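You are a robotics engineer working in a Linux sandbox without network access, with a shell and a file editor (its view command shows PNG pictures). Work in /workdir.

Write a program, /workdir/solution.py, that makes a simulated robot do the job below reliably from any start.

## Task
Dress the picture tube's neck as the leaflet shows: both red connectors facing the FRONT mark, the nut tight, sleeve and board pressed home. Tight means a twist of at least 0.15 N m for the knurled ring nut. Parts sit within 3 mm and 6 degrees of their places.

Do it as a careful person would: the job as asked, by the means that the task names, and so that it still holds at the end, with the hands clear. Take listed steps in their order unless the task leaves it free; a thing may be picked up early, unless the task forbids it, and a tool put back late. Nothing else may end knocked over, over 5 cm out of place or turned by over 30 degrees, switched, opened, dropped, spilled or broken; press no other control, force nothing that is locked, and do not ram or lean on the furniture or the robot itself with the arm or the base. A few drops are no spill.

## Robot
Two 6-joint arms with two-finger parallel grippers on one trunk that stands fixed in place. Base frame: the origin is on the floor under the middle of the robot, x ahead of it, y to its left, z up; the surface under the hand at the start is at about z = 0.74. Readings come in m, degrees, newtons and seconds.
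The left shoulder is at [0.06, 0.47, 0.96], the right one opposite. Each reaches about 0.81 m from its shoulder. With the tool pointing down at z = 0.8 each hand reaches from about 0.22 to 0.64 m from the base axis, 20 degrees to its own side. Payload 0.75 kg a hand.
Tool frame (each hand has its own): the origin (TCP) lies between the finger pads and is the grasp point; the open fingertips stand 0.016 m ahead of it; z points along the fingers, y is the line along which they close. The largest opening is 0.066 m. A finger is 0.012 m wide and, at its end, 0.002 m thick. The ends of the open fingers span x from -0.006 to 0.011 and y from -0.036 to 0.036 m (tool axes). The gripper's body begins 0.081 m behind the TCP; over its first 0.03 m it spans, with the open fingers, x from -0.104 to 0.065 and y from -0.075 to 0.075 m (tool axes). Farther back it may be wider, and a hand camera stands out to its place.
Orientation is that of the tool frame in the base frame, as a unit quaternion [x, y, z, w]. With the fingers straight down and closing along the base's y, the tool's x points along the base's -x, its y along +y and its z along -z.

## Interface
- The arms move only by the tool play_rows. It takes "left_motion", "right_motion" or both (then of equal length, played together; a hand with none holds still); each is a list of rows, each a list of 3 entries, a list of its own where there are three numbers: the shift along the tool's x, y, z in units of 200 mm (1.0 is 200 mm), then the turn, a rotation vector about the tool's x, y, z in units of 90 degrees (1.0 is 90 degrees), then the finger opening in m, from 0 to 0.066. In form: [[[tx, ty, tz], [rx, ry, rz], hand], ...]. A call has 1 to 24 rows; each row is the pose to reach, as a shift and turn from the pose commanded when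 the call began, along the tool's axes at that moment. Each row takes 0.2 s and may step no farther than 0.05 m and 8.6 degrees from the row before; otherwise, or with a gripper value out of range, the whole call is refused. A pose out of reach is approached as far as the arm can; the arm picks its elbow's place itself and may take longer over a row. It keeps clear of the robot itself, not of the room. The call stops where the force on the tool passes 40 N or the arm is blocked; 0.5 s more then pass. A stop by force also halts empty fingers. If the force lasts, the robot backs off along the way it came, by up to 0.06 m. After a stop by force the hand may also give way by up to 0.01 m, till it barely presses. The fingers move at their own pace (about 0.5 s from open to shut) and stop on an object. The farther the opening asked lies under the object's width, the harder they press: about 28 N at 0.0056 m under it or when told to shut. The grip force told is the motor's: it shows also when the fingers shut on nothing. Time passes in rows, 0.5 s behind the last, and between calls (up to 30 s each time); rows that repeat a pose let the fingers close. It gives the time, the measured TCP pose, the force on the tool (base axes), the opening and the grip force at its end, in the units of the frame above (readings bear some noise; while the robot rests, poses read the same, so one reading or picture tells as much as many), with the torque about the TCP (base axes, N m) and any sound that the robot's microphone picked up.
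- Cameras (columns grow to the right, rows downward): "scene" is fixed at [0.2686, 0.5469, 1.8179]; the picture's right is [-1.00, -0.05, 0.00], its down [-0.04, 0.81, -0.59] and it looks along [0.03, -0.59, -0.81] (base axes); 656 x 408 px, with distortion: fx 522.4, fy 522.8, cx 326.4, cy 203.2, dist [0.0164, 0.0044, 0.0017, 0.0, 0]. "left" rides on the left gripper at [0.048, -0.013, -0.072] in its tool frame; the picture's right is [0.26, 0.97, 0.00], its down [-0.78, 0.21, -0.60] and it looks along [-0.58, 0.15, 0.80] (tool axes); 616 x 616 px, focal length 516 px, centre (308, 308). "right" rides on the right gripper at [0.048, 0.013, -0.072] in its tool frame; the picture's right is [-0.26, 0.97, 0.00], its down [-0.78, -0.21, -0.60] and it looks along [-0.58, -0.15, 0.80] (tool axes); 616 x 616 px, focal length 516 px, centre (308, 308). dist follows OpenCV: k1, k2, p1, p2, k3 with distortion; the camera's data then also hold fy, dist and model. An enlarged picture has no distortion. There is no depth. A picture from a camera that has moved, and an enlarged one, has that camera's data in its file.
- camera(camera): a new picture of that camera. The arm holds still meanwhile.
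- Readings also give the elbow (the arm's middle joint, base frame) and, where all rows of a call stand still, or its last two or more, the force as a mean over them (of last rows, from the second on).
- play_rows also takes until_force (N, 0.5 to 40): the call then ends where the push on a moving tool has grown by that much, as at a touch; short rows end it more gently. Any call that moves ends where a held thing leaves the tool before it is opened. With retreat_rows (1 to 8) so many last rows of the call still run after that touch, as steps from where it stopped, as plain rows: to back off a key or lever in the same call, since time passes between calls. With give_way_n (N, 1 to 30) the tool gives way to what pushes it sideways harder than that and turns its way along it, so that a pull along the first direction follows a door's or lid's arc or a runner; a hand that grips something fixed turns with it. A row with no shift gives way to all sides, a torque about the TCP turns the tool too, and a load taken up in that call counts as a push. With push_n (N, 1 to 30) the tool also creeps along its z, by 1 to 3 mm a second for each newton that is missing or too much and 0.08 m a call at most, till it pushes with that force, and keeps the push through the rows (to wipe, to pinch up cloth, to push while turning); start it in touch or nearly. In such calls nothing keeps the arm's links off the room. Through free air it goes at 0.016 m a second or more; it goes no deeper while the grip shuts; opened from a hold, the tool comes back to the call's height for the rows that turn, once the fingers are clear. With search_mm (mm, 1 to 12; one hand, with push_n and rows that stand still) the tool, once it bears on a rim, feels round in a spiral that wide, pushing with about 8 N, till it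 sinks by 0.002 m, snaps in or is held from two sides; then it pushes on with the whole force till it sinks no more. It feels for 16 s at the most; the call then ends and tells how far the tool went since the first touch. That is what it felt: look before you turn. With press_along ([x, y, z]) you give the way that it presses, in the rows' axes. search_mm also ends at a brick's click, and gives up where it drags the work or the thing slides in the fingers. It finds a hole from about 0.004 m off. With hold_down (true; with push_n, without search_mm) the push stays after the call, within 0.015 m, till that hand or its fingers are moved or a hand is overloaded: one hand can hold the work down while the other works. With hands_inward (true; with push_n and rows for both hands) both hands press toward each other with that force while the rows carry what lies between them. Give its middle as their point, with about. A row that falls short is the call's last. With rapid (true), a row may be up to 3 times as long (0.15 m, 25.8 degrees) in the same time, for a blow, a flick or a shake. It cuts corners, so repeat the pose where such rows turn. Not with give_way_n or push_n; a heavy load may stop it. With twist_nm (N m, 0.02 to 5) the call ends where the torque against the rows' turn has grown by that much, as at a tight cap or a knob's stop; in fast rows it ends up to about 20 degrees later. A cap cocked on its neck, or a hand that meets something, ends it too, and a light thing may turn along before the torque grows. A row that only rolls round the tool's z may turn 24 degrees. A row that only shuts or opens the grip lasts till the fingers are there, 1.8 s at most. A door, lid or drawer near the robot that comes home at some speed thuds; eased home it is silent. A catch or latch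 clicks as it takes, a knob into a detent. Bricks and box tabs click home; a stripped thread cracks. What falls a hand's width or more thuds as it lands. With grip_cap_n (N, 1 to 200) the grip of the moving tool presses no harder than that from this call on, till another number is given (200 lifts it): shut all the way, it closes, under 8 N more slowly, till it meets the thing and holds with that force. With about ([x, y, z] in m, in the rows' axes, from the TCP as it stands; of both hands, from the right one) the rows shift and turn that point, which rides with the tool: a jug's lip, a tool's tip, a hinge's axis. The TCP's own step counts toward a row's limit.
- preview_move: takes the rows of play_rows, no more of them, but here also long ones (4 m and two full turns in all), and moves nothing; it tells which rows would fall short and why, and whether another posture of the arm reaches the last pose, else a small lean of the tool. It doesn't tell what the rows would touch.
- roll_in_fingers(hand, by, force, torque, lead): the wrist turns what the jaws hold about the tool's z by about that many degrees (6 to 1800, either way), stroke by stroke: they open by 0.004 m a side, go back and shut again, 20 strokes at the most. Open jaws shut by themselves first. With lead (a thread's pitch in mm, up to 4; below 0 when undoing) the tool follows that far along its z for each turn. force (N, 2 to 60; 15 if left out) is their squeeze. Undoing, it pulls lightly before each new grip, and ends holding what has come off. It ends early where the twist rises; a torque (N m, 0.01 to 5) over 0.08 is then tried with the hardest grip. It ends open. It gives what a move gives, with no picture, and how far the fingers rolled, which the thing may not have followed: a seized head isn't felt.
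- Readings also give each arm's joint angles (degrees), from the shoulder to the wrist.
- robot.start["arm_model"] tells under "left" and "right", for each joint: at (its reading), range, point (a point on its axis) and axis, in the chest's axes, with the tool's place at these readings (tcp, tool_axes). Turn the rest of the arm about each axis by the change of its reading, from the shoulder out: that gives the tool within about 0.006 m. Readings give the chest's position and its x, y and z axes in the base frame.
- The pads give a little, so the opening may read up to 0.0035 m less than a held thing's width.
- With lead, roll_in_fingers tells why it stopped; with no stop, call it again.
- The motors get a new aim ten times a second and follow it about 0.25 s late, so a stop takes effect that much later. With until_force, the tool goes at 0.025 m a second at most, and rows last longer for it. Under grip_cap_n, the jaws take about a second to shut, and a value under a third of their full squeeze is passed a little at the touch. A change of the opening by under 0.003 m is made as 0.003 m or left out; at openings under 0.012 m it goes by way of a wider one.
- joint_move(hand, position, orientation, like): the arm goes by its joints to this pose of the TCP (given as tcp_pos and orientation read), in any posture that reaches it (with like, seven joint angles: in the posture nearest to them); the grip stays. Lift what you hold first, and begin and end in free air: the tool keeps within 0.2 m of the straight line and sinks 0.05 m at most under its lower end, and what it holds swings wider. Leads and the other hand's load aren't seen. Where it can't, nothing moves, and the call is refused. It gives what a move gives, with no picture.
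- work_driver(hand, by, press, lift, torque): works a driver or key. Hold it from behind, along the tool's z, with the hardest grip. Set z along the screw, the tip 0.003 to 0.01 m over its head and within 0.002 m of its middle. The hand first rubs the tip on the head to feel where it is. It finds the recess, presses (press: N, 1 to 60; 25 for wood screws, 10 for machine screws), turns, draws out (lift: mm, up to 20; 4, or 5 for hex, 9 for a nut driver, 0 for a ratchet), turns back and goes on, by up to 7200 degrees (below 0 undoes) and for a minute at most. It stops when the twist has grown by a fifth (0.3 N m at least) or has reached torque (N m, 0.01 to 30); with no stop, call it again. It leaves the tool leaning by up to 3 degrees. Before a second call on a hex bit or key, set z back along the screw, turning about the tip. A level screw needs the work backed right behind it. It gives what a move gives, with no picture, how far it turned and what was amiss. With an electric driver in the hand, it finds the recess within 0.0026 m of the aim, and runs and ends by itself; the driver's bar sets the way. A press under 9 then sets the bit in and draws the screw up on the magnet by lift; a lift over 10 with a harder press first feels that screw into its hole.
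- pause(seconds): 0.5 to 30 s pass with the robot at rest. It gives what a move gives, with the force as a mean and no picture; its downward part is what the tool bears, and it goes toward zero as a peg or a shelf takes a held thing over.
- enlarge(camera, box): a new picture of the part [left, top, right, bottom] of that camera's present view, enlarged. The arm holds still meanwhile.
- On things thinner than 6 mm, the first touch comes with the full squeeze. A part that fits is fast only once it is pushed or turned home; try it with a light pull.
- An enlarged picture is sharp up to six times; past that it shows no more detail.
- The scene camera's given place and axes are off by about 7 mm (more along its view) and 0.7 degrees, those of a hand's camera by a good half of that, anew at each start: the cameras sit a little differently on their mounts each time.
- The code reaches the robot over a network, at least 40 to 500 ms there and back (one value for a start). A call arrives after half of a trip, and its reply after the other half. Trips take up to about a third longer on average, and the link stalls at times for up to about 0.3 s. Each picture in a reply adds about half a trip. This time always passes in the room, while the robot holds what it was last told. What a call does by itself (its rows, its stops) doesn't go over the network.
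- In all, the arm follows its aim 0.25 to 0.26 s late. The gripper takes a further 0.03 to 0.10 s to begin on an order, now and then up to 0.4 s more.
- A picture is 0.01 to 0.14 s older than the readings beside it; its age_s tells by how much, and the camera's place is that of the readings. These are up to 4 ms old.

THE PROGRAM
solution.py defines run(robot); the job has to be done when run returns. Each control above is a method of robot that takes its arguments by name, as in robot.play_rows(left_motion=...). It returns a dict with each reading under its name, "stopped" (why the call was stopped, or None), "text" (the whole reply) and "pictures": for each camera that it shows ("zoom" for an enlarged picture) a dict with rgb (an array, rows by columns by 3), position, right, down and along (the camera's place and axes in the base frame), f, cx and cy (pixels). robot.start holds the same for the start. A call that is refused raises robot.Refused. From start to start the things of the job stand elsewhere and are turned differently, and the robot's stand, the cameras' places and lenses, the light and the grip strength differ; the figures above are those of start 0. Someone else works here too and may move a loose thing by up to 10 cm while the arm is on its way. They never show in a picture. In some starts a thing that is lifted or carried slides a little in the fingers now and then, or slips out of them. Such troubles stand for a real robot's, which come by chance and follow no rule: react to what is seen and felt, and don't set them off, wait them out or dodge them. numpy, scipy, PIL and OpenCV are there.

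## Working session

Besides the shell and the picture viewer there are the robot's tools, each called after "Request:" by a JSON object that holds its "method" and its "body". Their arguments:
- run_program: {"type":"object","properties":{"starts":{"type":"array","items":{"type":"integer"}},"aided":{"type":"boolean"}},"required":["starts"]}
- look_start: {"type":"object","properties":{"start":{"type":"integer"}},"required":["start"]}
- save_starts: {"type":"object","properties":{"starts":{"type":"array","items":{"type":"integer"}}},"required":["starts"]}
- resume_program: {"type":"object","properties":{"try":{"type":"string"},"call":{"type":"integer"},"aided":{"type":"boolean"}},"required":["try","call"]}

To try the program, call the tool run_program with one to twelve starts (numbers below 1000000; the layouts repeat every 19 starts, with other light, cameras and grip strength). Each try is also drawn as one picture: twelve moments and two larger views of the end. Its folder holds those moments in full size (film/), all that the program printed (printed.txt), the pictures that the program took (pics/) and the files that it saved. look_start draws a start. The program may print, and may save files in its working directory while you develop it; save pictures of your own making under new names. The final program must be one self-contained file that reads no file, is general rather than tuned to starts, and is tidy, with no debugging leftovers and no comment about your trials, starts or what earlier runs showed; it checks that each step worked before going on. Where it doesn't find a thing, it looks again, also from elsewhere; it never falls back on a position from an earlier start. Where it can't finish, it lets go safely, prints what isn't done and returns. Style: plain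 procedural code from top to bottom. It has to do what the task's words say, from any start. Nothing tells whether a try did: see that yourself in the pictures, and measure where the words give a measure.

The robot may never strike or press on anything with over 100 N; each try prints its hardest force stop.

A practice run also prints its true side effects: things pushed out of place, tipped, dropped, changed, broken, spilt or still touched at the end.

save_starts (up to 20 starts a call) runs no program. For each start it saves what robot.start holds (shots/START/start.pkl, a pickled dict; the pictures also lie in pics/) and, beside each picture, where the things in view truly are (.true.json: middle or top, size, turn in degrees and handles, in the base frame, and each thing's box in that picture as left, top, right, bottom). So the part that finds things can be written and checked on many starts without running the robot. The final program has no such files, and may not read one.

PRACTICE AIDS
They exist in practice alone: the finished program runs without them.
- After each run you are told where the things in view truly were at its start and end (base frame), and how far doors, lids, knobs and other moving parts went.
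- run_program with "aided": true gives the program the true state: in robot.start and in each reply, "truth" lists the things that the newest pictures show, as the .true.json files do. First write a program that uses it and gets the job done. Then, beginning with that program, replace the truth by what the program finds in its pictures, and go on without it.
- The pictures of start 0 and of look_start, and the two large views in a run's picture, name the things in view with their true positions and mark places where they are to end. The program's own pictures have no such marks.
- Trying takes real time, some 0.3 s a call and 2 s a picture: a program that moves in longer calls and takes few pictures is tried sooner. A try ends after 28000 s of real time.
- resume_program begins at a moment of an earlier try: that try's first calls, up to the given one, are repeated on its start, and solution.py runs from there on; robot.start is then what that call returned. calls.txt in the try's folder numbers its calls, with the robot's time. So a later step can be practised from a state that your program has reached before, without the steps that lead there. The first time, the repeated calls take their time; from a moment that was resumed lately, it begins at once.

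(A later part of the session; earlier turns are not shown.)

```bash
cd /workdir; sed -n 1,520p solution.py
```

```text
import itertools

import cv2
import numpy as np
from scipy.linalg import block_diag
from scipy.spatial.transform import Rotation

UP = np.array([0.0, 0.0, 1.0])
HANDS = ("right", "left")
WIDE_OPEN = 0.066
REACH = 0.597
MAT = np.float32([59, 90, 85])

ARMS = {}
WORLD = {}


# ---------------------------------------------------------------- geometry and the arm's kinematics

def turn(vector):
    return Rotation.from_rotvec(vector).as_matrix()


def turn_of(matrix):
    return Rotation.from_matrix(matrix).as_rotvec()


def rz(angle):
    c, s = np.cos(angle), np.sin(angle)
    return np.array([[c, -s, 0], [s, c, 0], [0, 0, 1.0]])


def ry(angle):
    c, s = np.cos(angle), np.sin(angle)
    return np.array([[c, 0, s], [0, 1.0, 0], [-s, 0, c]])


def wrap(angle):
    return (angle + np.pi) % (2 * np.pi) - np.pi


def norm(vector):
    return np.linalg.norm(vector, axis=-1)


def yaw_of(R):
    return np.arctan2(R[1, 0], R[0, 0])


def relative(frame, pose):
    return (pose[0] - frame[0]) @ frame[1], frame[1].T @ pose[1]


def placed(frame, pose):
    return frame[0] + frame[1] @ pose[0], frame[1] @ pose[1]


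def backed(pose, distance):
    return pose[0] - distance * pose[1][:, 2], pose[1]


def around(pose, *radii):
    """The pose, and six others beside it at each of the radii."""
    return [pose] + [(pose[0] + pose[1] @ rz(a)[:, 0] * r, pose[1]) for r in radii for a in np.arange(6) * np.pi / 3]


def upright(p, yaw=0.0):
    return p, rz(yaw)


def tilt_of(R):
    return np.arccos(np.clip(R[2, 2], -1, 1))


def nearest_turn(matrix):
    u, _, v = np.linalg.svd(matrix)
    return u @ v


def pointing(heading, lean):
    """Tool axes with the fingers down, the camera facing the heading and the fingertips leaning that way."""
    return rz(heading) @ ry(np.pi - lean)


def make_arm(start, hand):
    model, picture = start["arm_model"][hand], start["pictures"][hand]
    points = np.array(model["point"])
    side = 1.0 if hand == "right" else -1.0
    gaze = np.array([[-0.2560 * side, -0.7755, -0.5771], [0.9667, -0.2055 * side, -0.1527 * side], [0, -0.5969, 0.8023]])
    return dict(name=hand, side=side, shoulder=points[1] + np.round(start["chest position"], 3),
                upper=norm(points[3] - points[1]), fore=norm(points[5] - points[3]), hand=norm(model["tcp"] - points[5]),
                eye=np.array([0.0483, 0.01285 * side, -0.072]), gaze=nearest_turn(gaze), focal=picture["f"],
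                size=picture["rgb"].shape[0], error=np.zeros(15), drift=np.zeros(3), slack=np.zeros(6), grip=WIDE_OPEN,
                gains=np.ones(3), knows_neck=False, part=ORDER[0], load=None)


def forward(arm, q):
    """TCP, tool axes, and each joint's axis and pivot."""
    waist = rz(q[0])
    upper = waist @ ry(q[1])
    fore = upper @ ry(q[2])
    rolled = fore @ rz(q[3])
    tool = rolled @ ry(q[4]) @ rz(q[5])
    elbow = arm["shoulder"] + arm["upper"] * upper[:, 2]
    wrist = elbow + arm["fore"] * fore[:, 2]
    axes = np.array([UP, waist[:, 1], waist[:, 1], fore[:, 2], rolled[:, 1], tool[:, 2]])
    pivots = np.array([arm["shoulder"], arm["shoulder"], elbow, wrist, wrist, wrist])
    return wrist + arm["hand"] * tool[:, 2], tool, axes, pivots


def inverse(arm, p, R):
    w = p - arm["hand"] * R[:, 2] - arm["shoulder"]
    a, b = arm["upper"], arm["fore"]
    waist = np.arctan2(w[1], w[0])
    elbow = np.arccos(min(1.0, (w @ w - a * a - b * b) / (2 * a * b)))
    shoulder = np.arctan2(np.hypot(w[0], w[1]), w[2]) - np.arctan2(b * np.sin(elbow), a + b * np.cos(elbow))
    M = (rz(waist) @ ry(shoulder + elbow)).T @ R
    return np.array([waist, shoulder, elbow, np.arctan2(M[1, 2], M[0, 2]),
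                     np.arccos(np.clip(M[2, 2], -1, 1)), np.arctan2(M[2, 1], -M[2, 0])])


def as_true(arm, p, R):
    """Where the tool is when it reads (p, R). arm["error"]: joint offsets, camera shift, camera turn, base shift."""
    p, R = forward(arm, inverse(arm, p, R) + arm["error"][:6])[:2]
    return p + arm["error"][12:], R


def as_read(arm, p, R):
    return forward(arm, inverse(arm, p - arm["error"][12:], R) - arm["error"][:6])[:2]


def camera_pose(arm, q):
    """The hand camera's place and axes at the read joint angles, and how they depend on arm["error"]."""
    error = arm["error"]
    p, R, axes, pivots = forward(arm, q + error[:6])
    eye = p + R @ (arm["eye"] + error[6:9])
    slope = np.zeros((6, 15))
    slope[:3, :6], slope[3:, :6] = np.cross(axes, eye - pivots).T, axes.T
    slope[:3, 6:9], slope[3:, 9:12], slope[:3, 12:] = R, R, np.eye(3)
    return eye + error[12:], R @ turn(error[9:12]) @ arm["gaze"], slope


def within_reach(arm, p, R, reach=REACH + 0.004):
    """R, leant as little as it takes for the wrist to reach."""
    for _ in range(80):
        w = p - arm["hand"] * R[:, 2] - arm["shoulder"] - arm["error"][12:]
        if norm(w) <= reach:
            break
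        axis = np.cross(R[:, 2], w)
        R = turn(axis / norm(axis) * 0.015) @ R
    return R


# ---------------------------------------------------------------- moving and taking pictures

def note(reply):
    for hand, arm in ARMS.items():
        if hand + "_tcp_pos" in reply:
            arm["read"] = np.array(reply[hand + "_tcp_pos"]), Rotation.from_quat(reply[hand + "_orientation"]).as_matrix()
            arm["opening"] = reply[hand + "_opening"]
            arm["force"], arm["torque"] = np.array(reply[hand + "_ft_force"]), np.array(reply[hand + "_torque"])
    WORLD["snapped"] |= "snap" in str(reply.get("heard"))
    return reply


def where(arm):
    return as_true(arm, arm["read"][0] + arm["drift"], arm["read"][1])


def play_of(arm):
    """How far each joint's aim must lead before friction lets it follow. The shoulder's grows with its load."""
    p, R = arm["read"]
    return np.radians([0.08, 0.24 + norm((p - arm["hand"] * R[:, 2] - arm["shoulder"])[:2]), 0.17, 0.1, 0.15, 0.05])


def play(arm, poses, **options):
    """Command the tool through poses (as read), in rows short enough to be accepted. A nearly straight elbow gets
    more rows, as its jerks would read as large forces."""
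    path, (p, R) = [], arm["aim"]
    for goal_p, goal_R in poses:
        w, bends = turn_of(goal_R @ R.T), (inverse(arm, p, R)[2], inverse(arm, goal_p, goal_R)[2])
        n = int(np.ceil(max(1, norm(w) / 0.145, norm(goal_p - p) / 0.048, np.ptp(bends) / (0.15 * min(bends) + 0.01))))
        path += [(p + (goal_p - p) * k / n, turn(w * k / n) @ R) for k in range(1, n + 1)]
        p, R = goal_p, goal_R
    for first in range(0, len(path), 24):
        (p0, R0), part = arm["aim"], path[first:first + 24]
        rows = [[(R0.T @ (p - p0) / 0.2).tolist(), (turn_of(R0.T @ R) / (np.pi / 2)).tolist(), float(arm["grip"])]
                for p, R in part]
        reply = note(WORLD["robot"].play_rows(**{arm["name"] + "_motion": rows}, **options))
        joints = [inverse(arm, *pose) for pose in [arm["aim"]] + part]
        for change in wrap(np.diff(joints, axis=0)):
            arm["slack"] = np.clip(arm["slack"] + change, -play_of(arm), play_of(arm))
        arm["aim"] = arm["read"] if reply["stopped"] else part[-1]
        if reply["stopped"]:
            break
    return reply


def line(arm, a, b, step):
    """Poses along the straight line from a to b, turning the way that keeps the wrist off its stop."""
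    qa, qb = (inverse(arm, p, within_reach(arm, p, R)) for p, R in (a, b))
    yaw = (qb[0] - qa[0]) - (qb[5] - qa[5])
    w = turn_of(rz(-yaw) @ b[1] @ a[1].T)
    n = int(max(1, np.ceil(norm(b[0] - a[0]) / step), np.ceil((abs(yaw) + norm(w)) / 0.12)))
    return [(a[0] + (b[0] - a[0]) * k / n, rz(yaw * k / n) @ turn(w * k / n) @ a[1]) for k in range(1, n + 1)]


def follow(arm, poses, rest):
    stopped = play(arm, poses + poses[-1:] * rest)["stopped"]
    if stopped:
        raise LookupError(f"the {arm['name']} arm was stopped: {stopped}")


def move(arm, *goals, step=0.035, rest=1):
    """Go through the true poses in straight lines."""
    poses, last = [], as_true(arm, *arm["aim"])
    for goal in goals:
        poses += [as_read(arm, p, within_reach(arm, p, R)) for p, R in line(arm, last, goal, step)]
        last = goal
    follow(arm, poses, rest)


def swing(arm, goal):
    """Go to the true pose by turning each joint evenly."""
    first, last = inverse(arm, *arm["aim"]), inverse(arm, *as_read(arm, *goal))
    follow(arm, [forward(arm, q)[:2] for q in np.linspace(first, last, 6 + int(norm(last - first) / 0.1))[1:]], 3)


def tinted(rgb, gains):
    return np.clip(rgb * gains + 0.5, 0, 255).astype(np.uint8)


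def balance(pictures):
    """Scale each camera's colours so that the mat, which fills most of its pictures, looks as in white light."""
    for arm in ARMS.values():
        own = [picture for picture in pictures if picture["arm"] is arm]
        pixels = np.concatenate([picture["rgb"][::4, ::4].reshape(-1, 3) for picture in own])
        arm["gains"] = MAT / np.median(pixels[(pixels[:, 0] < 0.92 * pixels[:, 1]) & (pixels[:, 1] > 30)], 0)
        for picture in own:
            picture["rgb"] = tinted(picture["rgb"], arm["gains"])


def picture_of(arm, reply):
    picture = next(iter(reply["pictures"].values()))
    R = nearest_turn(np.stack([picture["right"], picture["down"], picture["along"]], 1)) @ arm["gaze"].T
    joints = inverse(arm, np.array(picture["position"]) - R @ arm["eye"], R)
    eye, axes, _ = camera_pose(arm, joints)
    arm["drift"] = forward(arm, joints)[0] - arm["read"][0]
    return dict(arm=arm, joints=joints, eye=eye, axes=axes, rgb=tinted(picture["rgb"], arm["gains"]), f=picture["f"],
                centre=np.array([picture["cx"], picture["cy"]]), tool=as_true(arm, *forward(arm, joints)[:2]))


def photograph(arm):
    return picture_of(arm, WORLD["robot"].camera(camera=arm["name"]))


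def close_up(arm, point, radius):
    """An enlarged picture of what lies within the radius of the point."""
    eye, axes, _ = camera_pose(arm, inverse(arm, *arm["read"]))
    seen, middle = (point - eye) @ axes, arm["size"] // 2
    half = int(np.clip(radius / max(seen[2], 0.02) * arm["focal"], middle / 6 + 1, middle))
    u, v = (int(c) for c in np.clip(seen[:2] / max(seen[2], 0.02) * arm["focal"] + middle, half, 2 * middle - half))
    return picture_of(arm, WORLD["robot"].enlarge(camera=arm["name"], box=[u - half, v - half, u + half, v + half]))


def project(picture, points):
    seen = (points - picture["eye"]) @ picture["axes"]
    return seen[..., :2] / np.maximum(seen[..., 2:], 1e-3) * picture["f"] + picture["centre"]


def survey_pose(arm, x, inward, z, heading, lean):
    p = np.array([x, arm["shoulder"][1] + arm["side"] * inward, z])
    return p, pointing(np.radians(heading) * arm["side"], np.radians(lean))


def park(arm, by=move):
    pose = survey_pose(arm, 0.28, -0.02, 1.10, 0, 0)
    if norm(as_true(arm, *arm["aim"])[0] - pose[0]) > 0.01:
        by(arm, pose)


SURVEY = np.array([(0.28, 0.00, 1.13, 15, -15), (0.28, 0.01, 1.15, 75, -15), (0.32, -0.08, 1.16, 85, -20), (0.45, 0.04, 1.16, 110, -20),
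                   (0.40, 0.01, 1.15, 65, -10), (0.31, 0.18, 1.13, 80, -20), (0.27, 0.22, 1.06, 35, 20), (0.23, 0.19, 1.14, 10, -15),
                   (0.22, 0.35, 1.15, 10, -5), (0.27, 0.38, 1.06, -20, 15), (0.35, 0.21, 1.16, -55, -25)])
OTHER_SURVEY = SURVEY + (0.04, 0, -0.01, -30, 5)


def survey(poses):
    """Pictures of the table from both hands."""
    pictures = []
    for arm in ARMS.values():
        park(arm)
    for arm in ARMS.values():
        for pose in poses:
            move(arm, survey_pose(arm, *pose), rest=2)
            pictures.append(photograph(arm))
        park(arm)
    return pictures


def begin(robot):
    WORLD.clear()
    WORLD.update(robot=robot, snapped=False, done=[], loose={}, pegs={}, misses=[])
    for hand in HANDS:
        ARMS[hand] = make_arm(robot.start, hand)
    note(robot.start)
    for arm in ARMS.values():
        arm["aim"] = arm["read"]


# ---------------------------------------------------------------- calibrating both arms from their own pictures

def landmarks(pictures):
    """Rows of (picture, landmark, u, v) for the marks that three or more pictures share."""
    sift, matcher, parent = cv2.SIFT_create(1500, contrastThreshold=0.015, enable_precise_upscale=True), cv2.BFMatcher(), {}

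    def root(key):
        while parent.setdefault(key, key) != key:
            key = parent[key]
        return key

    for picture in pictures:
        if "spots" not in picture:
            spots, looks = sift.detectAndCompute(cv2.cvtColor(picture["rgb"], cv2.COLOR_RGB2GRAY), None)
            picture["spots"] = (np.array([s.pt for s in spots]).reshape(-1, 2) + 0.5 - picture["centre"]) / picture["f"]
            picture["looks"] = np.sqrt(looks / looks.sum(1, keepdims=True)) if len(spots) > 15 else None
            picture["matches"] = {}
    for (i, a), (j, b) in itertools.combinations(enumerate(pictures), 2):
        if j not in a["matches"]:
            a["matches"][j] = []
            if a["looks"] is None or b["looks"] is None:
                continue
            pairs = np.array([(m.queryIdx, m.trainIdx) for m, n in matcher.knnMatch(a["looks"], b["looks"], k=2)
                              if m.distance < 0.75 * n.distance], int).reshape(-1, 2)
            pairs = pairs[norm(a["spots"][pairs[:, 0]] - b["spots"][pairs[:, 1]]) > 2 / a["f"]]
            if len(pairs) >= 14:
                agree = cv2.findEssentialMat(a["spots"][pairs[:, 0]], b["spots"][pairs[:, 1]], np.eye(3), cv2.RANSAC, 0.999, 1 / a["f"])[1]
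                if agree is not None and agree.sum() >= 13:
                    a["matches"][j] = pairs[agree.ravel() > 0].tolist()
        for m, n in a["matches"][j]:
            parent[root((i, m))] = root((j, n))
    groups = {}
    for key in list(parent):
        groups.setdefault(root(key), []).append(key)
    shared = [g for g in groups.values() if len(g) >= 3 and len({i for i, _ in g}) == len(g)]
    return np.array([(i, k, *pictures[i]["spots"][m]) for k, g in enumerate(shared) for i, m in g]).reshape(-1, 4)


def summed(index, values, count):
    total = np.zeros((count,) + values.shape[1:])
    np.add.at(total, index, values)
    return total


def calibrate(pictures):
    """Bundle adjustment of each arm's errors. Returns the landmarks' places."""
    rows, n, focal = landmarks(pictures), len(pictures), pictures[0]["f"]
    if len(rows) < 150:
        raise RuntimeError("the cameras see too little to calibrate the arms")
    spread = np.r_[np.radians([0.5, 0.5, 0.5, 4, 4, 4]), [0.004] * 3, np.radians([0.4] * 3), [0.004] * 3]
    prior = np.r_[spread, spread, np.tile([0.0002] * 3 + [np.radians(0.03)] * 3, n)] ** -2
    x = np.r_[ARMS[HANDS[0]]["error"], ARMS[HANDS[1]]["error"], np.zeros(6 * n)]

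    def cameras():
        chain = np.c_[np.zeros((6 * n, 30)), np.eye(6 * n)]
        for k, hand in enumerate(HANDS):
            ARMS[hand]["error"] = x[15 * k:15 * k + 15].copy()
        for i, picture in enumerate(pictures):
            k, own = HANDS.index(picture["arm"]["name"]), x[30 + 6 * i:36 + 6 * i]
            eye, axes, chain[6 * i:6 * i + 6, 15 * k:15 * k + 15] = camera_pose(picture["arm"], picture["joints"])
            picture["eye"], picture["axes"] = eye + own[:3], turn(own[3:]) @ axes
        return np.array([p["eye"] for p in pictures]), np.array([p["axes"] for p in pictures]), chain

    eyes, axes, chain = cameras()
    for gate, scale in ((90, 15), (30, 5), (10, 2), (3, 0.6), (1.2, 0.3)):
        view, mark, uv = rows[:, 0].astype(int), rows[:, 1].astype(int), rows[:, 2:]
        rays = np.einsum("nij,nj->ni", axes[view], np.c_[uv, np.ones(len(uv))])
        across = np.eye(3) - np.einsum("ni,nj->nij", rays, rays) / norm(rays)[:, None, None] ** 2
        A = summed(mark, across, mark[-1] + 1)
        points = np.linalg.solve(A + 1e-9 * np.eye(3), summed(mark, across @ eyes[view][..., None], len(A)))[..., 0]
        seen = np.einsum("ni,nij->nj", points[mark] - eyes[view], axes[view])
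        good = (np.linalg.eigvalsh(A)[:, 0] > 0.01) & (np.abs(points[:, 2] - 0.85) < 0.25)
        good = good[mark] & (seen[:, 2] > 0.03) & (norm(seen[:, :2] / seen[:, 2:] - uv) * focal < gate)
        good &= np.bincount(mark, good)[mark] >= 3
        kept, mark = np.unique(mark[good], return_inverse=True)
        view, uv, points = view[good], uv[good], points[kept]
        if len(points) < 30:
            raise RuntimeError("the pictures do not agree well enough to calibrate the arms")
        for _ in range(6):
            d = points[mark] - eyes[view]
            seen = np.einsum("ni,nij->nj", d, axes[view])
            miss = (seen[:, :2] / seen[:, 2:] - uv) * focal
            weight = (scale ** 2 + norm(miss) ** 2) ** -0.5
            lens = np.concatenate([np.broadcast_to(np.eye(2), (len(d), 2, 2)), -(seen[:, :2] / seen[:, 2:])[..., None]], 2)
            by_point = lens @ axes[view].transpose(0, 2, 1) * (focal * weight / seen[:, 2])[:, None, None]
            J = np.concatenate([-by_point, np.cross(by_point, d[:, None]), by_point, (miss * weight[:, None])[..., None]], 2)
            H = J.transpose(0, 2, 1) @ J
            of_view, of_point = summed(view, H, n), summed(mark, H, len(points))
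            mixed = np.zeros((n, 6, len(points), 3))
            mixed[view, :, mark] = H[:, :6, 6:9]
            mixed = mixed.reshape(6 * n, len(points), 3)
            loose = np.linalg.inv(of_point[:, 6:9, 6:9] + 1e-3 * np.eye(3))
            spent = np.einsum("api,pij->apj", mixed, loose).reshape(6 * n, -1)
            reduced = block_diag(*of_view[:, :6, :6]) - spent @ mixed.reshape(6 * n, -1).T
            pull = of_view[:, :6, 9].ravel() - spent @ of_point[:, 6:9, 9].ravel()
            step = -np.linalg.solve(chain.T @ reduced @ chain + np.diag(prior), chain.T @ pull + prior * x)
            points -= np.einsum("pij,pj->pi", loose, of_point[:, 6:9, 9] + np.einsum("api,a->pi", mixed, chain @ step))
            x += step
            eyes, axes, chain = cameras()
    return points


# ---------------------------------------------------------------- the parts, and finding them in pictures
# Each part's frame lies in the middle of its underside, x toward its front. Model sizes are in mm.

def circle(colour, radius, z, inward=False, centre=(0, 0), count=72, side=0):
    """A face's round edge: points, directions off the face and along the edge. side 1 or -1: its near or far half only."""
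    a = np.arange(count) * 2 * np.pi / count
    out = np.c_[np.cos(a), np.sin(a), 0 * a]
    return dict(colour=colour, at=(out * radius + [*centre, z]) / 1000, off=-out if inward else out, along=np.cross(UP, out), side=side)


def outline(colour, corners, z, angle=0, count=12, side=0):
    """A face's straight edges through corners listed counter-clockwise."""
    corners = np.c_[corners, np.full(len(corners), z)] @ rz(np.radians(angle)).T / 1000
    share = np.linspace(0.15, 0.85, count)[:, None]
    along = np.repeat(np.diff(corners, axis=0), count, 0)
    along /= norm(along)[:, None]
    return dict(colour=colour, at=np.concatenate([a + share * (b - a) for a, b in zip(corners, corners[1:])]),
                off=np.cross(along, UP), along=along, side=side)


def box(x0, x1, y):
    return [(x0, -y), (x1, -y), (x1, y), (x0, y), (x0, -y)]


def patch(x0, x1, y, z, angles=(0,)):
    grid = np.array([(x, w, z) for x in np.linspace(x0, x1, 3) for w in np.linspace(-y, y, 9)]) / 1000
    return np.concatenate([grid @ rz(np.radians(a)).T for a in angles])


def toppled(part, foot, tilt, rims, **model):
    """A part that lies on its side with its top toward x. Only the near halves of its rims are sure to be seen."""
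    p, R = np.array(foot) / 1000, ry(np.radians(tilt))
    edges = [dict(rim, at=p + rim["at"] @ R.T, off=rim["off"] @ R.T, along=rim["along"] @ R.T, side=1) for rim in rims]
    return dict(model, part=part, lies=(p, R), edges=edges, rests=0, turns=[0, 15] + [np.inf] * 15 + [15, 0])


def upturned(part, height, **model):
    return dict(model, part=part, lies=(height * UP, ry(np.pi)), height=height, face=height, rests=0, room=0.016, turns=[0] * 19)


def magnet_ring(colour, seat):
    return dict(height=0.004, face=0.004, radius=0.031, rests=0.018, seat=seat, entry=(-0.034, seat + 0.009),
                width=0.044, room=0.016, tips=0.0007, turns=[3, 4, 5, 7] + [np.inf] * 5 + [45] + [np.inf] * 5 + [6, 2, 1, 0],
                bands=[(colour, 16.5, 20.5, 0.3, 1), (colour, 0, 12, 0.6, 0), (colour, 26, 32, 0.6, 0.1)],
                front=(colour, patch(24.5, 29.5, 2.5, 4, (-25, 25))),
                edges=[circle(colour, 21.9, 0, side=1), circle(colour, 21.9, 4, side=-1),
                       circle(colour, 15.1, 0, True, side=1), circle(colour, 15.1, 4, True, side=-1)]
                + [outline(colour, box(23, 30.3, 3.0)[:4], z, a, 10, side) for a in (-25, 25) for z, side in ((0.4, 1), (3.6, -1))])


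# In the leaflet's order. face: height of the face that is searched for; rests: its support's height over the mat;
# seat: its place under the top of the tube's cap; entry: where it meets an edge on the way there, and is past it;
# width, room, tips: the width gripped, the extra opening, and the height that the fingertips go down to;
# turns: the cost of a grip turned 0, 10, ... 180 degrees against the part; bands: colour, radii, and its worst and best share there.
PARTS = {
    "yoke": dict(height=0.047, face=0.047, radius=0.031, rests=0, seat=-0.113, entry=(-0.013, -0.028),
                 width=0.044, room=0.016, tips=0.033, turns=[3, 4, 5, 7, 10, 40, 40, 40, 20, 10, 20, 40, 40, 40, 40, 5, 2, 1, 0],
                 bands=[("white", 13.5, 20.5, 0.4, 1), ("white", 0, 9, 1.3, 0), ("white", 26, 32, 0.6, 0), ("red", 22, 32, -0.04, 0.06)],
                 front=("red", patch(23.5, 26.5, 11.5, 46)),
                 edges=[circle("white", 21.9, 47), circle("white", 11.6, 47, True), outline("red", box(20.3, 27.3, 12.5)[:4], 46, count=20)]),
    "sleeve": dict(height=0.032, face=0.010, radius=0.021, rests=0, seat=-0.066, entry=(-0.013, -0.028),
                   width=0.0286, room=0.016, tips=0.013, turns=[0] * 19,
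                   bands=[("black", 0, 19, 0.5, 1), ("black", 25, 32, 0.7, 0), ("mat", 25, 34, -0.1, 0.5)],
                   edges=[circle("black", 20.5, 0, side=1), circle("black", 20.5, 10, side=-1), circle("black", 13.5, 32, side=-1),
                          circle("rim", 11.4, 32, True)]),
    "orange ring": magnet_ring("orange", -0.057),
    "blue ring": magnet_ring("blue", -0.053),
    "green ring": magnet_ring("green", -0.049),
    "nut": dict(height=0.011, face=0.011, radius=0.021, rests=0, seat=-0.045, entry=(-0.034, -0.039),
                width=0.041, room=0.014, tips=0.003, turns=[0] * 19,
                bands=[("white", 16, 19.5, 0.3, 1), ("white", 0, 12, 0.7, 0), ("white", 25, 31, 0.5, 0)],
                edges=[circle("white", 20.5, 11), circle("white", 14.8, 11, True)]),
    "board": dict(height=0.028, face=0.028, radius=0.038, rests=0, seat=-0.012, entry=(0, -0.004),
                  width=0.028, room=0.012, tips=0.0205, turns=[0, 15, 30] + [np.inf] * 5 + [45, 30, 45] + [np.inf] * 5 + [30, 15, 0],
                  bands=[("white", 0, 12, 0.4, 1), ("white", 19, 25, 0.6, 0), ("red", 16, 28, 0, 0.07), ("green", 16, 30, -0.04, 0.12)],
                  front=("red", patch(18, 22, 11, 21)),
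                  edges=[outline("steel", box(-15, 11, 13), 28), outline("red", box(16.2, 22.8, 11.8), 20.8, side=-1),
                         outline("red", box(16, 23, 12), 13, side=1)]
                  + [circle("white", 3.15, 13, centre=(x, y), count=16) for x in (-21, 21) for y in (-24, 24)]),
}
ORDER = tuple(PARTS)
# The ways in which a part can lie after a fall, each in a frame on the mat; lies: the part's pose in that frame.
PARTS.update({
    "toppled yoke": toppled("yoke", (-18, 0, 30.4), 101, [circle("white", r, z) for r, z in ((31, 0), (31, 4), (21.7, 31), (21.9, 47))],
                            height=0.06, face=0.035, radius=0.04, width=0.053, room=0.013, tips=0.020,
                            bands=[("orange", 0, 28, 0.03, 0.2), ("white", 10, 33, 0.05, 0.25)]),
    "toppled sleeve": toppled("sleeve", (-3, 0, 22.7), 106, [circle("black", r, z) for r, z in ((21, 0), (21, 10), (13.5, 32))],
                              height=0.043, face=0.022, radius=0.032, width=0.042, room=0.016, tips=0.015,
                              bands=[("black", 0, 18, 0.5, 1), ("mat", 28, 35, -0.1, 0.5)]),
    "upturned sleeve": upturned("sleeve", 0.032, radius=0.021, width=0.042, tips=0.022, bands=PARTS["sleeve"]["bands"],
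                                edges=[circle("black", 21, 32, side=-1), circle("black", 21, 22, side=1), circle("rim", 12, 32, True)]),
    "upturned board": upturned("board", 0.028, radius=0.038, width=0.028, tips=0.0195,
                               bands=[("white", 9, 13, 0.4, 1), ("green", 17, 24, -0.1, 0.4), ("white", 18, 24, 0.5, 0)],
                               edges=[circle("white", 14, 28), circle("white", 8.2, 28, True)]),
})
TUBE_HEIGHT = 0.206
LABEL = dict(front=None, edges=[outline("red", box(71, 87, 35), -198, count=16)])
# Each colour with its white taken out, and how much white a highlight may add to it.
HUES = {"red": ((1, 0.02, 0), 0.6), "orange": ((1, 0.35, 0), 0.4), "blue": ((0, 0.32, 1), 0.6), "green": ((0, 1, 0.16), 0.6)}


def ramp(value, low, high):
    return np.clip((value - low) / (high - low), 0, 1)


def likeness(rgb, colour, glare=0):
    """How well pixels fit a named colour, from 0 to 1. With glare, a hue may be that much paler."""
    red, green, blue = rgb[..., 0], rgb[..., 1], rgb[..., 2]
```

```bash
cd /workdir; python3 - <<'E'
import ast,re
src=open('solution.py').read()
t=ast.parse(src)
names=[n.name for n in t.body if isinstance(n,ast.FunctionDef)]
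for n in t.body:
    if isinstance(n,ast.Assign):
        for x in n.targets:
            for y in ast.walk(x):
                if isinstance(y,ast.Name): names.append(y.id)
for n in names:
    c=len(re.findall(r'\b'+n+r'\b',src))
    if c<2: print('unused',n)
import builtins
defined=set(names)|set(dir(builtins))|{'np','cv2','itertools','block_diag','Rotation'}
for f in t.body:
    if isinstance(f,ast.FunctionDef):
        loc=set()
        for y in ast.walk(f):
            if isinstance(y,ast.Name) and isinstance(y.ctx,ast.Store): loc.add(y.id)
            if isinstance(y,ast.arg): loc.add(y.arg)
            if isinstance(y,ast.FunctionDef): loc.add(y.name)
            if isinstance(y,ast.ExceptHandler) and y.name: loc.add(y.name)
        used=set()
        for y in ast.walk(f):
            if isinstance(y,ast.Name) and isinstance(y.ctx,ast.Load):
                used.add(y.id)
                if y.id not in loc|defined: print('undefined',f.name,y.id)
        for l in loc-used-{f.name,'_'}: print('unusedlocal',f.name,l)
print(len(names),len(set(names)))
E
grep -n "print(" solution.py
```

```text
162 162
1597:        print("A ring has turned under the nut.")
1660:            print(f"Looking again: {surprise}.")
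1671:        print("The neck is dressed.")
1673:        print(f"Stopped, because {reason}. Not done: {', '.join(part for part in ORDER if part not in WORLD['done'])}.")
1678:        print(f"The hands could not be parked: {reason}.")
```

Request:
{"method": "run_program", "body": {"starts": [132,133,134,135,136,137,138,139,140,141,142,143]}}

```text
start 132: the program ran to its end; ended at 1449 s after 812 calls; force stops 0; side effects: none; picture: runs/089_start132/film.png
truly, at the start (base frame, m): deflection yoke middle [0.336, 0.135, 0.763], turned 151.0 degrees; purity ring middle [0.46, -0.357, 0.76], turned -73.0 degrees; four-pole ring middle [0.455, -0.223, 0.76], turned -108.0 degrees; six-pole ring middle [0.457, -0.291, 0.76], turned -83.0 degrees; magnet sleeve middle [0.513, 0.193, 0.756], turned -89.0 degrees; knurled ring nut middle [0.356, -0.161, 0.745], turned -16.0 degrees; neck board middle [0.356, 0.277, 0.754], turned -104.0 degrees
truly, at the end (base frame, m): deflection yoke middle [0.409, -0.011, 0.856], turned -89.0 degrees; purity ring middle [0.404, -0.01, 0.891], turned -90.0 degrees; four-pole ring middle [0.405, -0.01, 0.895], turned -90.0 degrees; six-pole ring middle [0.404, -0.011, 0.899], turned -90.0 degrees; magnet sleeve middle [0.408, -0.01, 0.896], turned -92.0 degrees; knurled ring nut middle [0.408, -0.01, 0.907], turned -88.0 degrees; neck board middle [0.408, -0.01, 0.949], turned -91.0 degrees; peg board middle [0.464, -0.288, 0.752], turned -89.0 degrees
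Looking again: the yoke is not where it was.
Looking again: the left arm was stopped: stopped in row 10 (left hand): the held thing left the tool; the commanded pose is now the measured one.
The neck is dressed.

start 133: the program ran to its end; ended at 1069 s after 668 calls; force stops 0; side effects: none; picture: runs/089_start133/film.png
truly, at the start (base frame, m): deflection yoke middle [0.312, 0.154, 0.763], turned -116.0 degrees; purity ring middle [0.368, -0.575, 0.76], turned -85.0 degrees; four-pole ring middle [0.39, -0.443, 0.76], turned -120.0 degrees; six-pole ring middle [0.379, -0.51, 0.76], turned -95.0 degrees; magnet sleeve middle [0.344, 0.028, 0.756], turned -104.0 degrees; knurled ring nut middle [0.333, -0.36, 0.745], turned 159.0 degrees; neck board middle [0.298, -0.062, 0.754], turned -143.0 degrees; leaflet middle [0.619, -0.296, 0.873], turned -110.0 degrees
truly, at the end (base frame, m): deflection yoke middle [0.358, -0.209, 0.856], turned -90.0 degrees; purity ring middle [0.354, -0.211, 0.891], turned -90.0 degrees; four-pole ring middle [0.355, -0.21, 0.895], turned -90.0 degrees; six-pole ring middle [0.355, -0.21, 0.899], turned -90.0 degrees; magnet sleeve middle [0.358, -0.21, 0.896], turned -98.0 degrees; knurled ring nut middle [0.358, -0.21, 0.907], turned 144.0 degrees; neck board middle [0.358, -0.21, 0.949], turned -89.0 degrees; peg board middle [0.382, -0.51, 0.752], turned -100.0 degrees
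Looking again: the yoke is not in the fingers.
The neck is dressed.

start 134: the program ran to its end; ended at 1175 s after 668 calls; force stops 0; side effects: none; picture: runs/089_start134/film.png
truly, at the start (base frame, m): deflection yoke middle [0.529, 0.116, 0.763], turned -81.0 degrees; purity ring middle [0.447, -0.392, 0.76], turned -73.0 degrees; four-pole ring middle [0.443, -0.258, 0.76], turned -108.0 degrees; six-pole ring middle [0.445, -0.326, 0.76], turned -83.0 degrees; magnet sleeve middle [0.405, 0.221, 0.756], turned -120.0 degrees; knurled ring nut middle [0.317, -0.191, 0.745], turned 37.0 degrees; neck board middle [0.359, 0.118, 0.754], turned -157.0 degrees
truly, at the end (base frame, m): deflection yoke middle [0.409, -0.061, 0.856], turned -89.0 degrees; purity ring middle [0.404, -0.06, 0.891], turned -92.0 degrees; four-pole ring middle [0.404, -0.06, 0.895], turned -90.0 degrees; six-pole ring middle [0.404, -0.06, 0.899], turned -90.0 degrees; magnet sleeve middle [0.408, -0.06, 0.896], turned -76.0 degrees; knurled ring nut middle [0.408, -0.06, 0.907], turned 14.0 degrees; neck board middle [0.408, -0.06, 0.949], turned -90.0 degrees; peg board middle [0.449, -0.325, 0.752], turned -89.0 degrees
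The neck is dressed.

start 135: the program ran to its end; ended at 1015 s after 595 calls; force stops 0; side effects: none; picture: runs/089_start135/film.png
truly, at the start (base frame, m): deflection yoke middle [0.529, -0.083, 0.763], turned 114.0 degrees; purity ring middle [0.542, -0.503, 0.76], turned -51.0 degrees; four-pole ring middle [0.487, -0.381, 0.76], turned -86.0 degrees; six-pole ring middle [0.515, -0.443, 0.76], turned -61.0 degrees; magnet sleeve middle [0.441, 0.066, 0.756], turned -76.0 degrees; knurled ring nut middle [0.383, -0.359, 0.745], turned -124.0 degrees; neck board middle [0.355, 0.025, 0.754], turned -116.0 degrees; peg board middle [0.517, -0.441, 0.752], turned -66.0 degrees
truly, at the end (base frame, m): deflection yoke middle [0.408, -0.159, 0.856], turned -89.0 degrees; purity ring middle [0.405, -0.16, 0.891], turned -90.0 degrees; four-pole ring middle [0.405, -0.16, 0.895], turned -90.0 degrees; six-pole ring middle [0.405, -0.16, 0.899], turned -90.0 degrees; magnet sleeve middle [0.408, -0.16, 0.896], turned -75.0 degrees; knurled ring nut middle [0.408, -0.16, 0.907], turned -139.0 degrees; neck board middle [0.408, -0.16, 0.949], turned -89.0 degrees; peg board middle [0.517, -0.441, 0.752], turned -66.0 degrees
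The neck is dressed.

start 136: the program ran to its end; ended at 952 s after 643 calls; force stops 0; side effects: none; picture: runs/089_start136/film.png
truly, at the start (base frame, m): deflection yoke middle [0.427, 0.082, 0.763], turned -113.0 degrees; purity ring middle [0.489, -0.356, 0.76], turned -70.0 degrees; four-pole ring middle [0.477, -0.223, 0.76], turned -105.0 degrees; six-pole ring middle [0.483, -0.29, 0.76], turned -80.0 degrees; magnet sleeve middle [0.548, 0.209, 0.756], turned -115.0 degrees; knurled ring nut middle [0.394, -0.205, 0.745], turned 6.0 degrees; neck board middle [0.259, 0.154, 0.754], turned 12.0 degrees
truly, at the end (base frame, m): deflection yoke middle [0.408, -0.061, 0.856], turned -87.0 degrees; purity ring middle [0.405, -0.06, 0.891], turned -90.0 degrees; four-pole ring middle [0.405, -0.06, 0.895], turned -90.0 degrees; six-pole ring middle [0.405, -0.06, 0.899], turned -89.0 degrees; magnet sleeve middle [0.408, -0.06, 0.896], turned -105.0 degrees; knurled ring nut middle [0.408, -0.06, 0.907], turned -25.0 degrees; neck board middle [0.408, -0.06, 0.949], turned -90.0 degrees
The neck is dressed.

start 137: the program ran to its end; ended at 1265 s after 788 calls; force stops 0; side effects: none; picture: runs/089_start137/film.png
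truly, at the start (base frame, m): deflection yoke middle [0.581, 0.093, 0.763], turned 124.0 degrees; purity ring middle [0.503, -0.33, 0.76], turned -95.0 degrees; four-pole ring middle [0.549, -0.205, 0.76], turned -130.0 degrees; six-pole ring middle [0.526, -0.268, 0.76], turned -105.0 degrees; magnet sleeve middle [0.482, 0.218, 0.756], turned -32.0 degrees; knurled ring nut middle [0.3, -0.16, 0.745], turned -156.0 degrees; neck board middle [0.291, 0.196, 0.754], turned -118.0 degrees
truly, at the end (base frame, m): deflection yoke middle [0.459, -0.011, 0.856], turned -89.0 degrees; purity ring middle [0.455, -0.011, 0.891], turned -90.0 degrees; four-pole ring middle [0.455, -0.01, 0.895], turned -90.0 degrees; six-pole ring middle [0.455, -0.01, 0.899], turned -90.0 degrees; magnet sleeve middle [0.458, -0.01, 0.896], turned -14.0 degrees; knurled ring nut middle [0.458, -0.01, 0.907], turned -79.0 degrees; neck board middle [0.458, -0.01, 0.949], turned -90.0 degrees
The neck is dressed.

start 138: the program ran to its end; ended at 966 s after 632 calls; force stops 0; side effects: none; picture: runs/089_start138/film.png
truly, at the start (base frame, m): deflection yoke middle [0.478, -0.036, 0.763], turned -50.0 degrees; purity ring middle [0.442, -0.496, 0.76], turned -92.0 degrees; four-pole ring middle [0.481, -0.368, 0.76], turned -127.0 degrees; six-pole ring middle [0.462, -0.433, 0.76], turned -102.0 degrees; magnet sleeve middle [0.295, -0.016, 0.756], turned -78.0 degrees; knurled ring nut middle [0.288, -0.362, 0.745], turned -26.0 degrees; neck board middle [0.295, 0.068, 0.754], turned -141.0 degrees; peg board middle [0.465, -0.433, 0.752], turned -107.0 degrees
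truly, at the end (base frame, m): deflection yoke middle [0.358, -0.159, 0.856], turned -89.0 degrees; purity ring middle [0.355, -0.16, 0.891], turned -90.0 degrees; four-pole ring middle [0.355, -0.16, 0.895], turned -90.0 degrees; six-pole ring middle [0.355, -0.16, 0.899], turned -91.0 degrees; magnet sleeve middle [0.358, -0.16, 0.896], turned -79.0 degrees; knurled ring nut middle [0.358, -0.16, 0.907], turned -28.0 degrees; neck board middle [0.358, -0.16, 0.949], turned -90.0 degrees; peg board middle [0.465, -0.433, 0.752], turned -107.0 degrees
Looking again: the sleeve is not where it was.
The neck is dressed.

start 139: the program ran to its end; ended at 1121 s after 711 calls; force stops 0; side effects: none; picture: runs/089_start139/film.png
truly, at the start (base frame, m): deflection yoke middle [0.624, 0.373, 0.763], turned 158.0 degrees; purity ring middle [0.569, -0.315, 0.76], turned -73.0 degrees; four-pole ring middle [0.564, -0.181, 0.76], turned -108.0 degrees; six-pole ring middle [0.566, -0.248, 0.76], turned -83.0 degrees; magnet sleeve middle [0.539, 0.119, 0.756], turned -86.0 degrees; knurled ring nut middle [0.437, -0.211, 0.745], turned -77.0 degrees; neck board middle [0.382, 0.114, 0.754], turned -132.0 degrees
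truly, at the end (base frame, m): purity ring middle [0.455, -0.01, 0.891], turned -90.0 degrees; four-pole ring middle [0.455, -0.01, 0.895], turned -90.0 degrees; six-pole ring middle [0.454, -0.01, 0.899], turned -88.0 degrees; magnet sleeve middle [0.458, -0.01, 0.896], turned -35.0 degrees; knurled ring nut middle [0.458, -0.01, 0.907], turned -139.0 degrees; neck board middle [0.458, -0.01, 0.949], turned -87.0 degrees
The neck is dressed.

start 140: the program ran to its end; ended at 894 s after 555 calls; force stops 0; side effects: none; picture: runs/089_start140/film.png
truly, at the start (base frame, m): deflection yoke middle [0.525, -0.271, 0.763], turned -120.0 degrees; purity ring middle [0.243, -0.494, 0.76], turned -94.0 degrees; four-pole ring middle [0.287, -0.367, 0.76], turned -129.0 degrees; six-pole ring middle [0.265, -0.431, 0.76], turned -104.0 degrees; magnet sleeve middle [0.641, -0.153, 0.756], turned -154.0 degrees; knurled ring nut middle [0.232, -0.221, 0.745], turned 100.0 degrees; neck board middle [0.46, 0.088, 0.754], turned 155.0 degrees
truly, at the end (base frame, m): deflection yoke middle [0.387, -0.19, 0.856], turned -134.0 degrees; six-pole ring middle [0.385, -0.187, 0.899], turned -136.0 degrees; magnet sleeve middle [0.387, -0.19, 0.896], turned -114.0 degrees; knurled ring nut middle [0.387, -0.19, 0.907], turned 82.0 degrees; neck board middle [0.387, -0.19, 0.949], turned -136.0 degrees; peg board middle [0.269, -0.432, 0.752], turned -109.0 degrees; leaflet middle [0.598, -0.464, 0.873], turned -129.0 degrees
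The neck is dressed.

start 141: the program ran to its end; ended at 1040 s after 641 calls; force stops 0; side effects: none; picture: runs/089_start141/film.png
truly, at the start (base frame, m): deflection yoke middle [0.458, 0.033, 0.763], turned 67.0 degrees; purity ring middle [0.521, -0.446, 0.76], turned -69.0 degrees; four-pole ring middle [0.508, -0.313, 0.76], turned -104.0 degrees; six-pole ring middle [0.515, -0.38, 0.76], turned -79.0 degrees; magnet sleeve middle [0.516, 0.136, 0.756], turned -59.0 degrees; knurled ring nut middle [0.289, -0.265, 0.745], turned -4.0 degrees; neck board middle [0.267, -0.015, 0.754], turned -101.0 degrees
truly, at the end (base frame, m): deflection yoke middle [0.408, -0.159, 0.856], turned -89.0 degrees; purity ring middle [0.405, -0.16, 0.891], turned -90.0 degrees; four-pole ring middle [0.404, -0.16, 0.895], turned -89.0 degrees; six-pole ring middle [0.404, -0.16, 0.899], turned -91.0 degrees; magnet sleeve middle [0.408, -0.16, 0.896], turned -61.0 degrees; knurled ring nut middle [0.408, -0.16, 0.907], turned -19.0 degrees; neck board middle [0.408, -0.16, 0.949], turned -91.0 degrees; peg board middle [0.52, -0.38, 0.752], turned -84.0 degrees
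Looking again: the yoke is not in the fingers.
The neck is dressed.

start 142: the program ran to its end; ended at 916 s after 586 calls; force stops 0; side effects: none; picture: runs/089_start142/film.png
truly, at the start (base frame, m): deflection yoke middle [0.408, -0.02, 0.763], turned -96.0 degrees; purity ring middle [0.419, -0.448, 0.76], turned -77.0 degrees; four-pole ring middle [0.424, -0.314, 0.76], turned -112.0 degrees; six-pole ring middle [0.421, -0.381, 0.76], turned -87.0 degrees; magnet sleeve middle [0.548, 0.137, 0.756], turned 15.0 degrees; knurled ring nut middle [0.269, -0.279, 0.745], turned -39.0 degrees; neck board middle [0.282, 0.008, 0.754], turned -121.0 degrees; peg board middle [0.425, -0.381, 0.752], turned -92.0 degrees
truly, at the end (base frame, m): deflection yoke middle [0.408, -0.16, 0.856], turned -89.0 degrees; purity ring middle [0.405, -0.161, 0.891], turned -90.0 degrees; four-pole ring middle [0.404, -0.16, 0.895], turned -90.0 degrees; six-pole ring middle [0.404, -0.16, 0.899], turned -89.0 degrees; magnet sleeve middle [0.408, -0.16, 0.896], turned 15.0 degrees; knurled ring nut middle [0.408, -0.16, 0.907], turned -54.0 degrees; neck board middle [0.408, -0.16, 0.949], turned -90.0 degrees; peg board middle [0.425, -0.381, 0.752], turned -92.0 degrees
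The neck is dressed.

start 143: the program ran to its end; ended at 970 s after 615 calls; force stops 0; side effects: none; picture: runs/089_start143/film.png
truly, at the start (base frame, m): deflection yoke middle [0.482, -0.102, 0.763], turned 124.0 degrees; purity ring middle [0.368, -0.388, 0.76], turned -98.0 degrees; four-pole ring middle [0.419, -0.264, 0.76], turned -133.0 degrees; six-pole ring middle [0.393, -0.326, 0.76], turned -108.0 degrees; magnet sleeve middle [0.511, 0.055, 0.756], turned -116.0 degrees; knurled ring nut middle [0.268, -0.266, 0.745], turned 175.0 degrees; neck board middle [0.234, 0.044, 0.754], turned -119.0 degrees; peg board middle [0.396, -0.327, 0.752], turned -113.0 degrees
truly, at the end (base frame, m): deflection yoke middle [0.359, -0.06, 0.856], turned -89.0 degrees; purity ring middle [0.355, -0.06, 0.891], turned -89.0 degrees; four-pole ring middle [0.355, -0.06, 0.895], turned -91.0 degrees; six-pole ring middle [0.355, -0.06, 0.899], turned -91.0 degrees; magnet sleeve middle [0.358, -0.06, 0.896], turned -115.0 degrees; knurled ring nut middle [0.358, -0.06, 0.907], turned 161.0 degrees; neck board middle [0.358, -0.06, 0.949], turned -90.0 degrees; peg board middle [0.396, -0.327, 0.752], turned -113.0 degrees
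The neck is dressed.
```

```bash
cd /workdir; cmp solution.py dev/clean_v9.py && echo same; ls runs/089_start139 runs/089_start140; cat dev/zs.py; tail -5 runs/089_start139/calls.txt | cut -c1-200
```

```text
same
runs/089_start139:
calls.txt
film
film.png
pics
printed.txt
solution.py

runs/089_start140:
calls.txt
film
film.png
pics
printed.txt
solution.py
import sys,glob,os
from PIL import Image, ImageDraw
def num(f): return int(os.path.basename(f).split('_')[0])
z=sorted(glob.glob('/workdir/runs/%s/pics/*_zoom.png'%sys.argv[1]),key=num); a,b=int(sys.argv[2]),int(sys.argv[3]); fs=z[a:b or None]; cols=int(sys.argv[5]) if len(sys.argv)>5 else 6; s=1800//cols
W=Image.new('RGB',(cols*s,((len(fs)+cols-1)//cols)*s))
for i,f in enumerate(fs):
    im=Image.open(f).convert('RGB').resize((s,s)); ImageDraw.Draw(im).text((3,3),os.path.basename(f),fill=(255,255,0)); W.paste(im,((i%cols)*s,(i//cols)*s))
W.save('/workdir/pics/'+sys.argv[4])
707 1112.0 s play_rows
708 1112.8 s play_rows
709 1114.2 s play_rows
710 1116.4 s play_rows
711 1121.2 s play_rows
```

View /workdir/runs/089_start139/film.png

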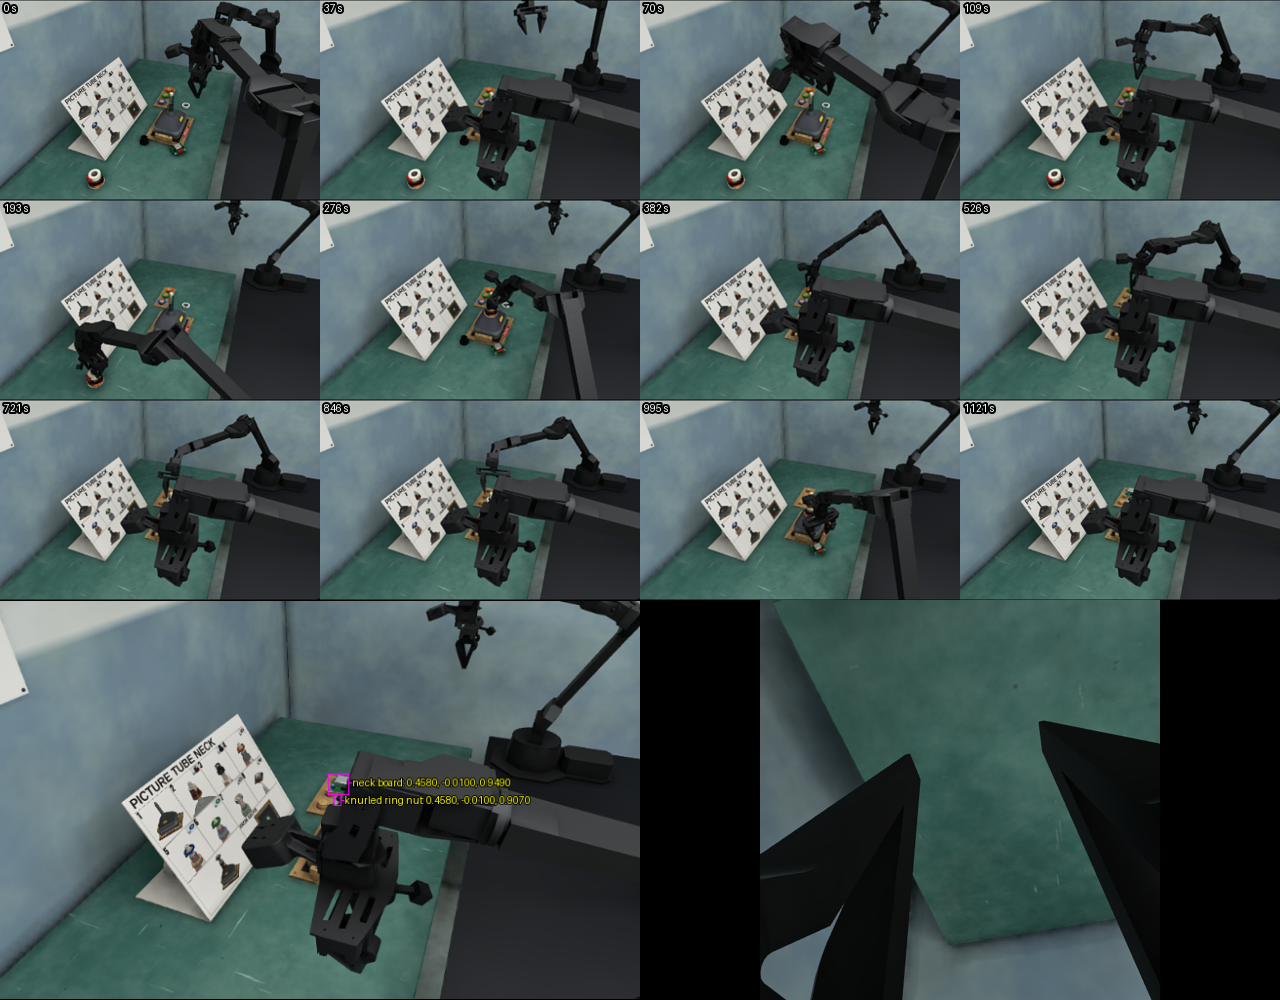

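View /workdir/runs/089_start140/film.png

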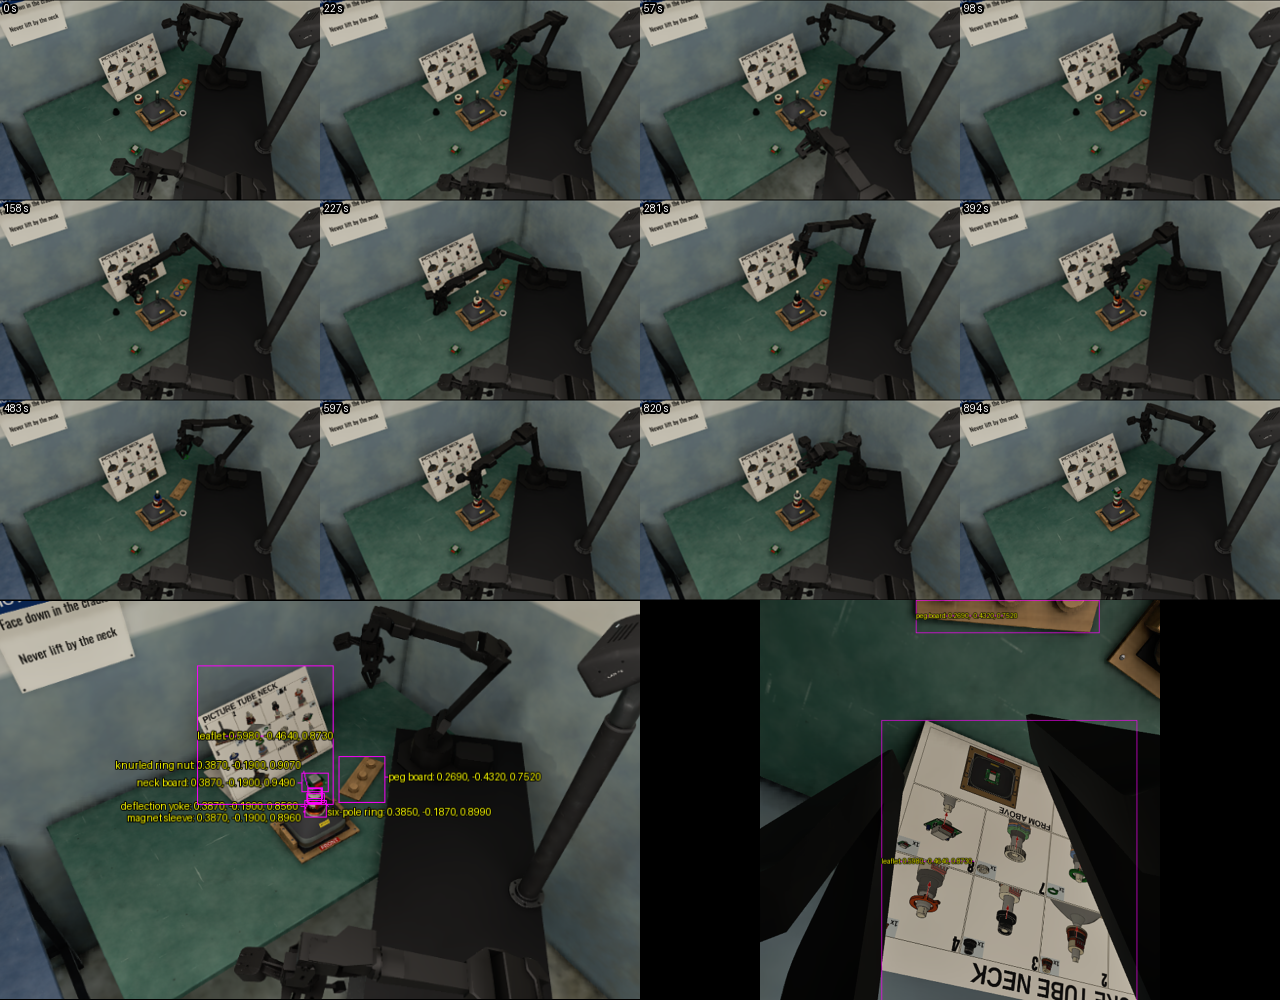

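```bash
cd /workdir; python3 dev/zs.py 089_start139 -18 0 a.png 6; python3 dev/zs.py 089_start140 -18 0 b.png 6
```

```text
(no output)
```

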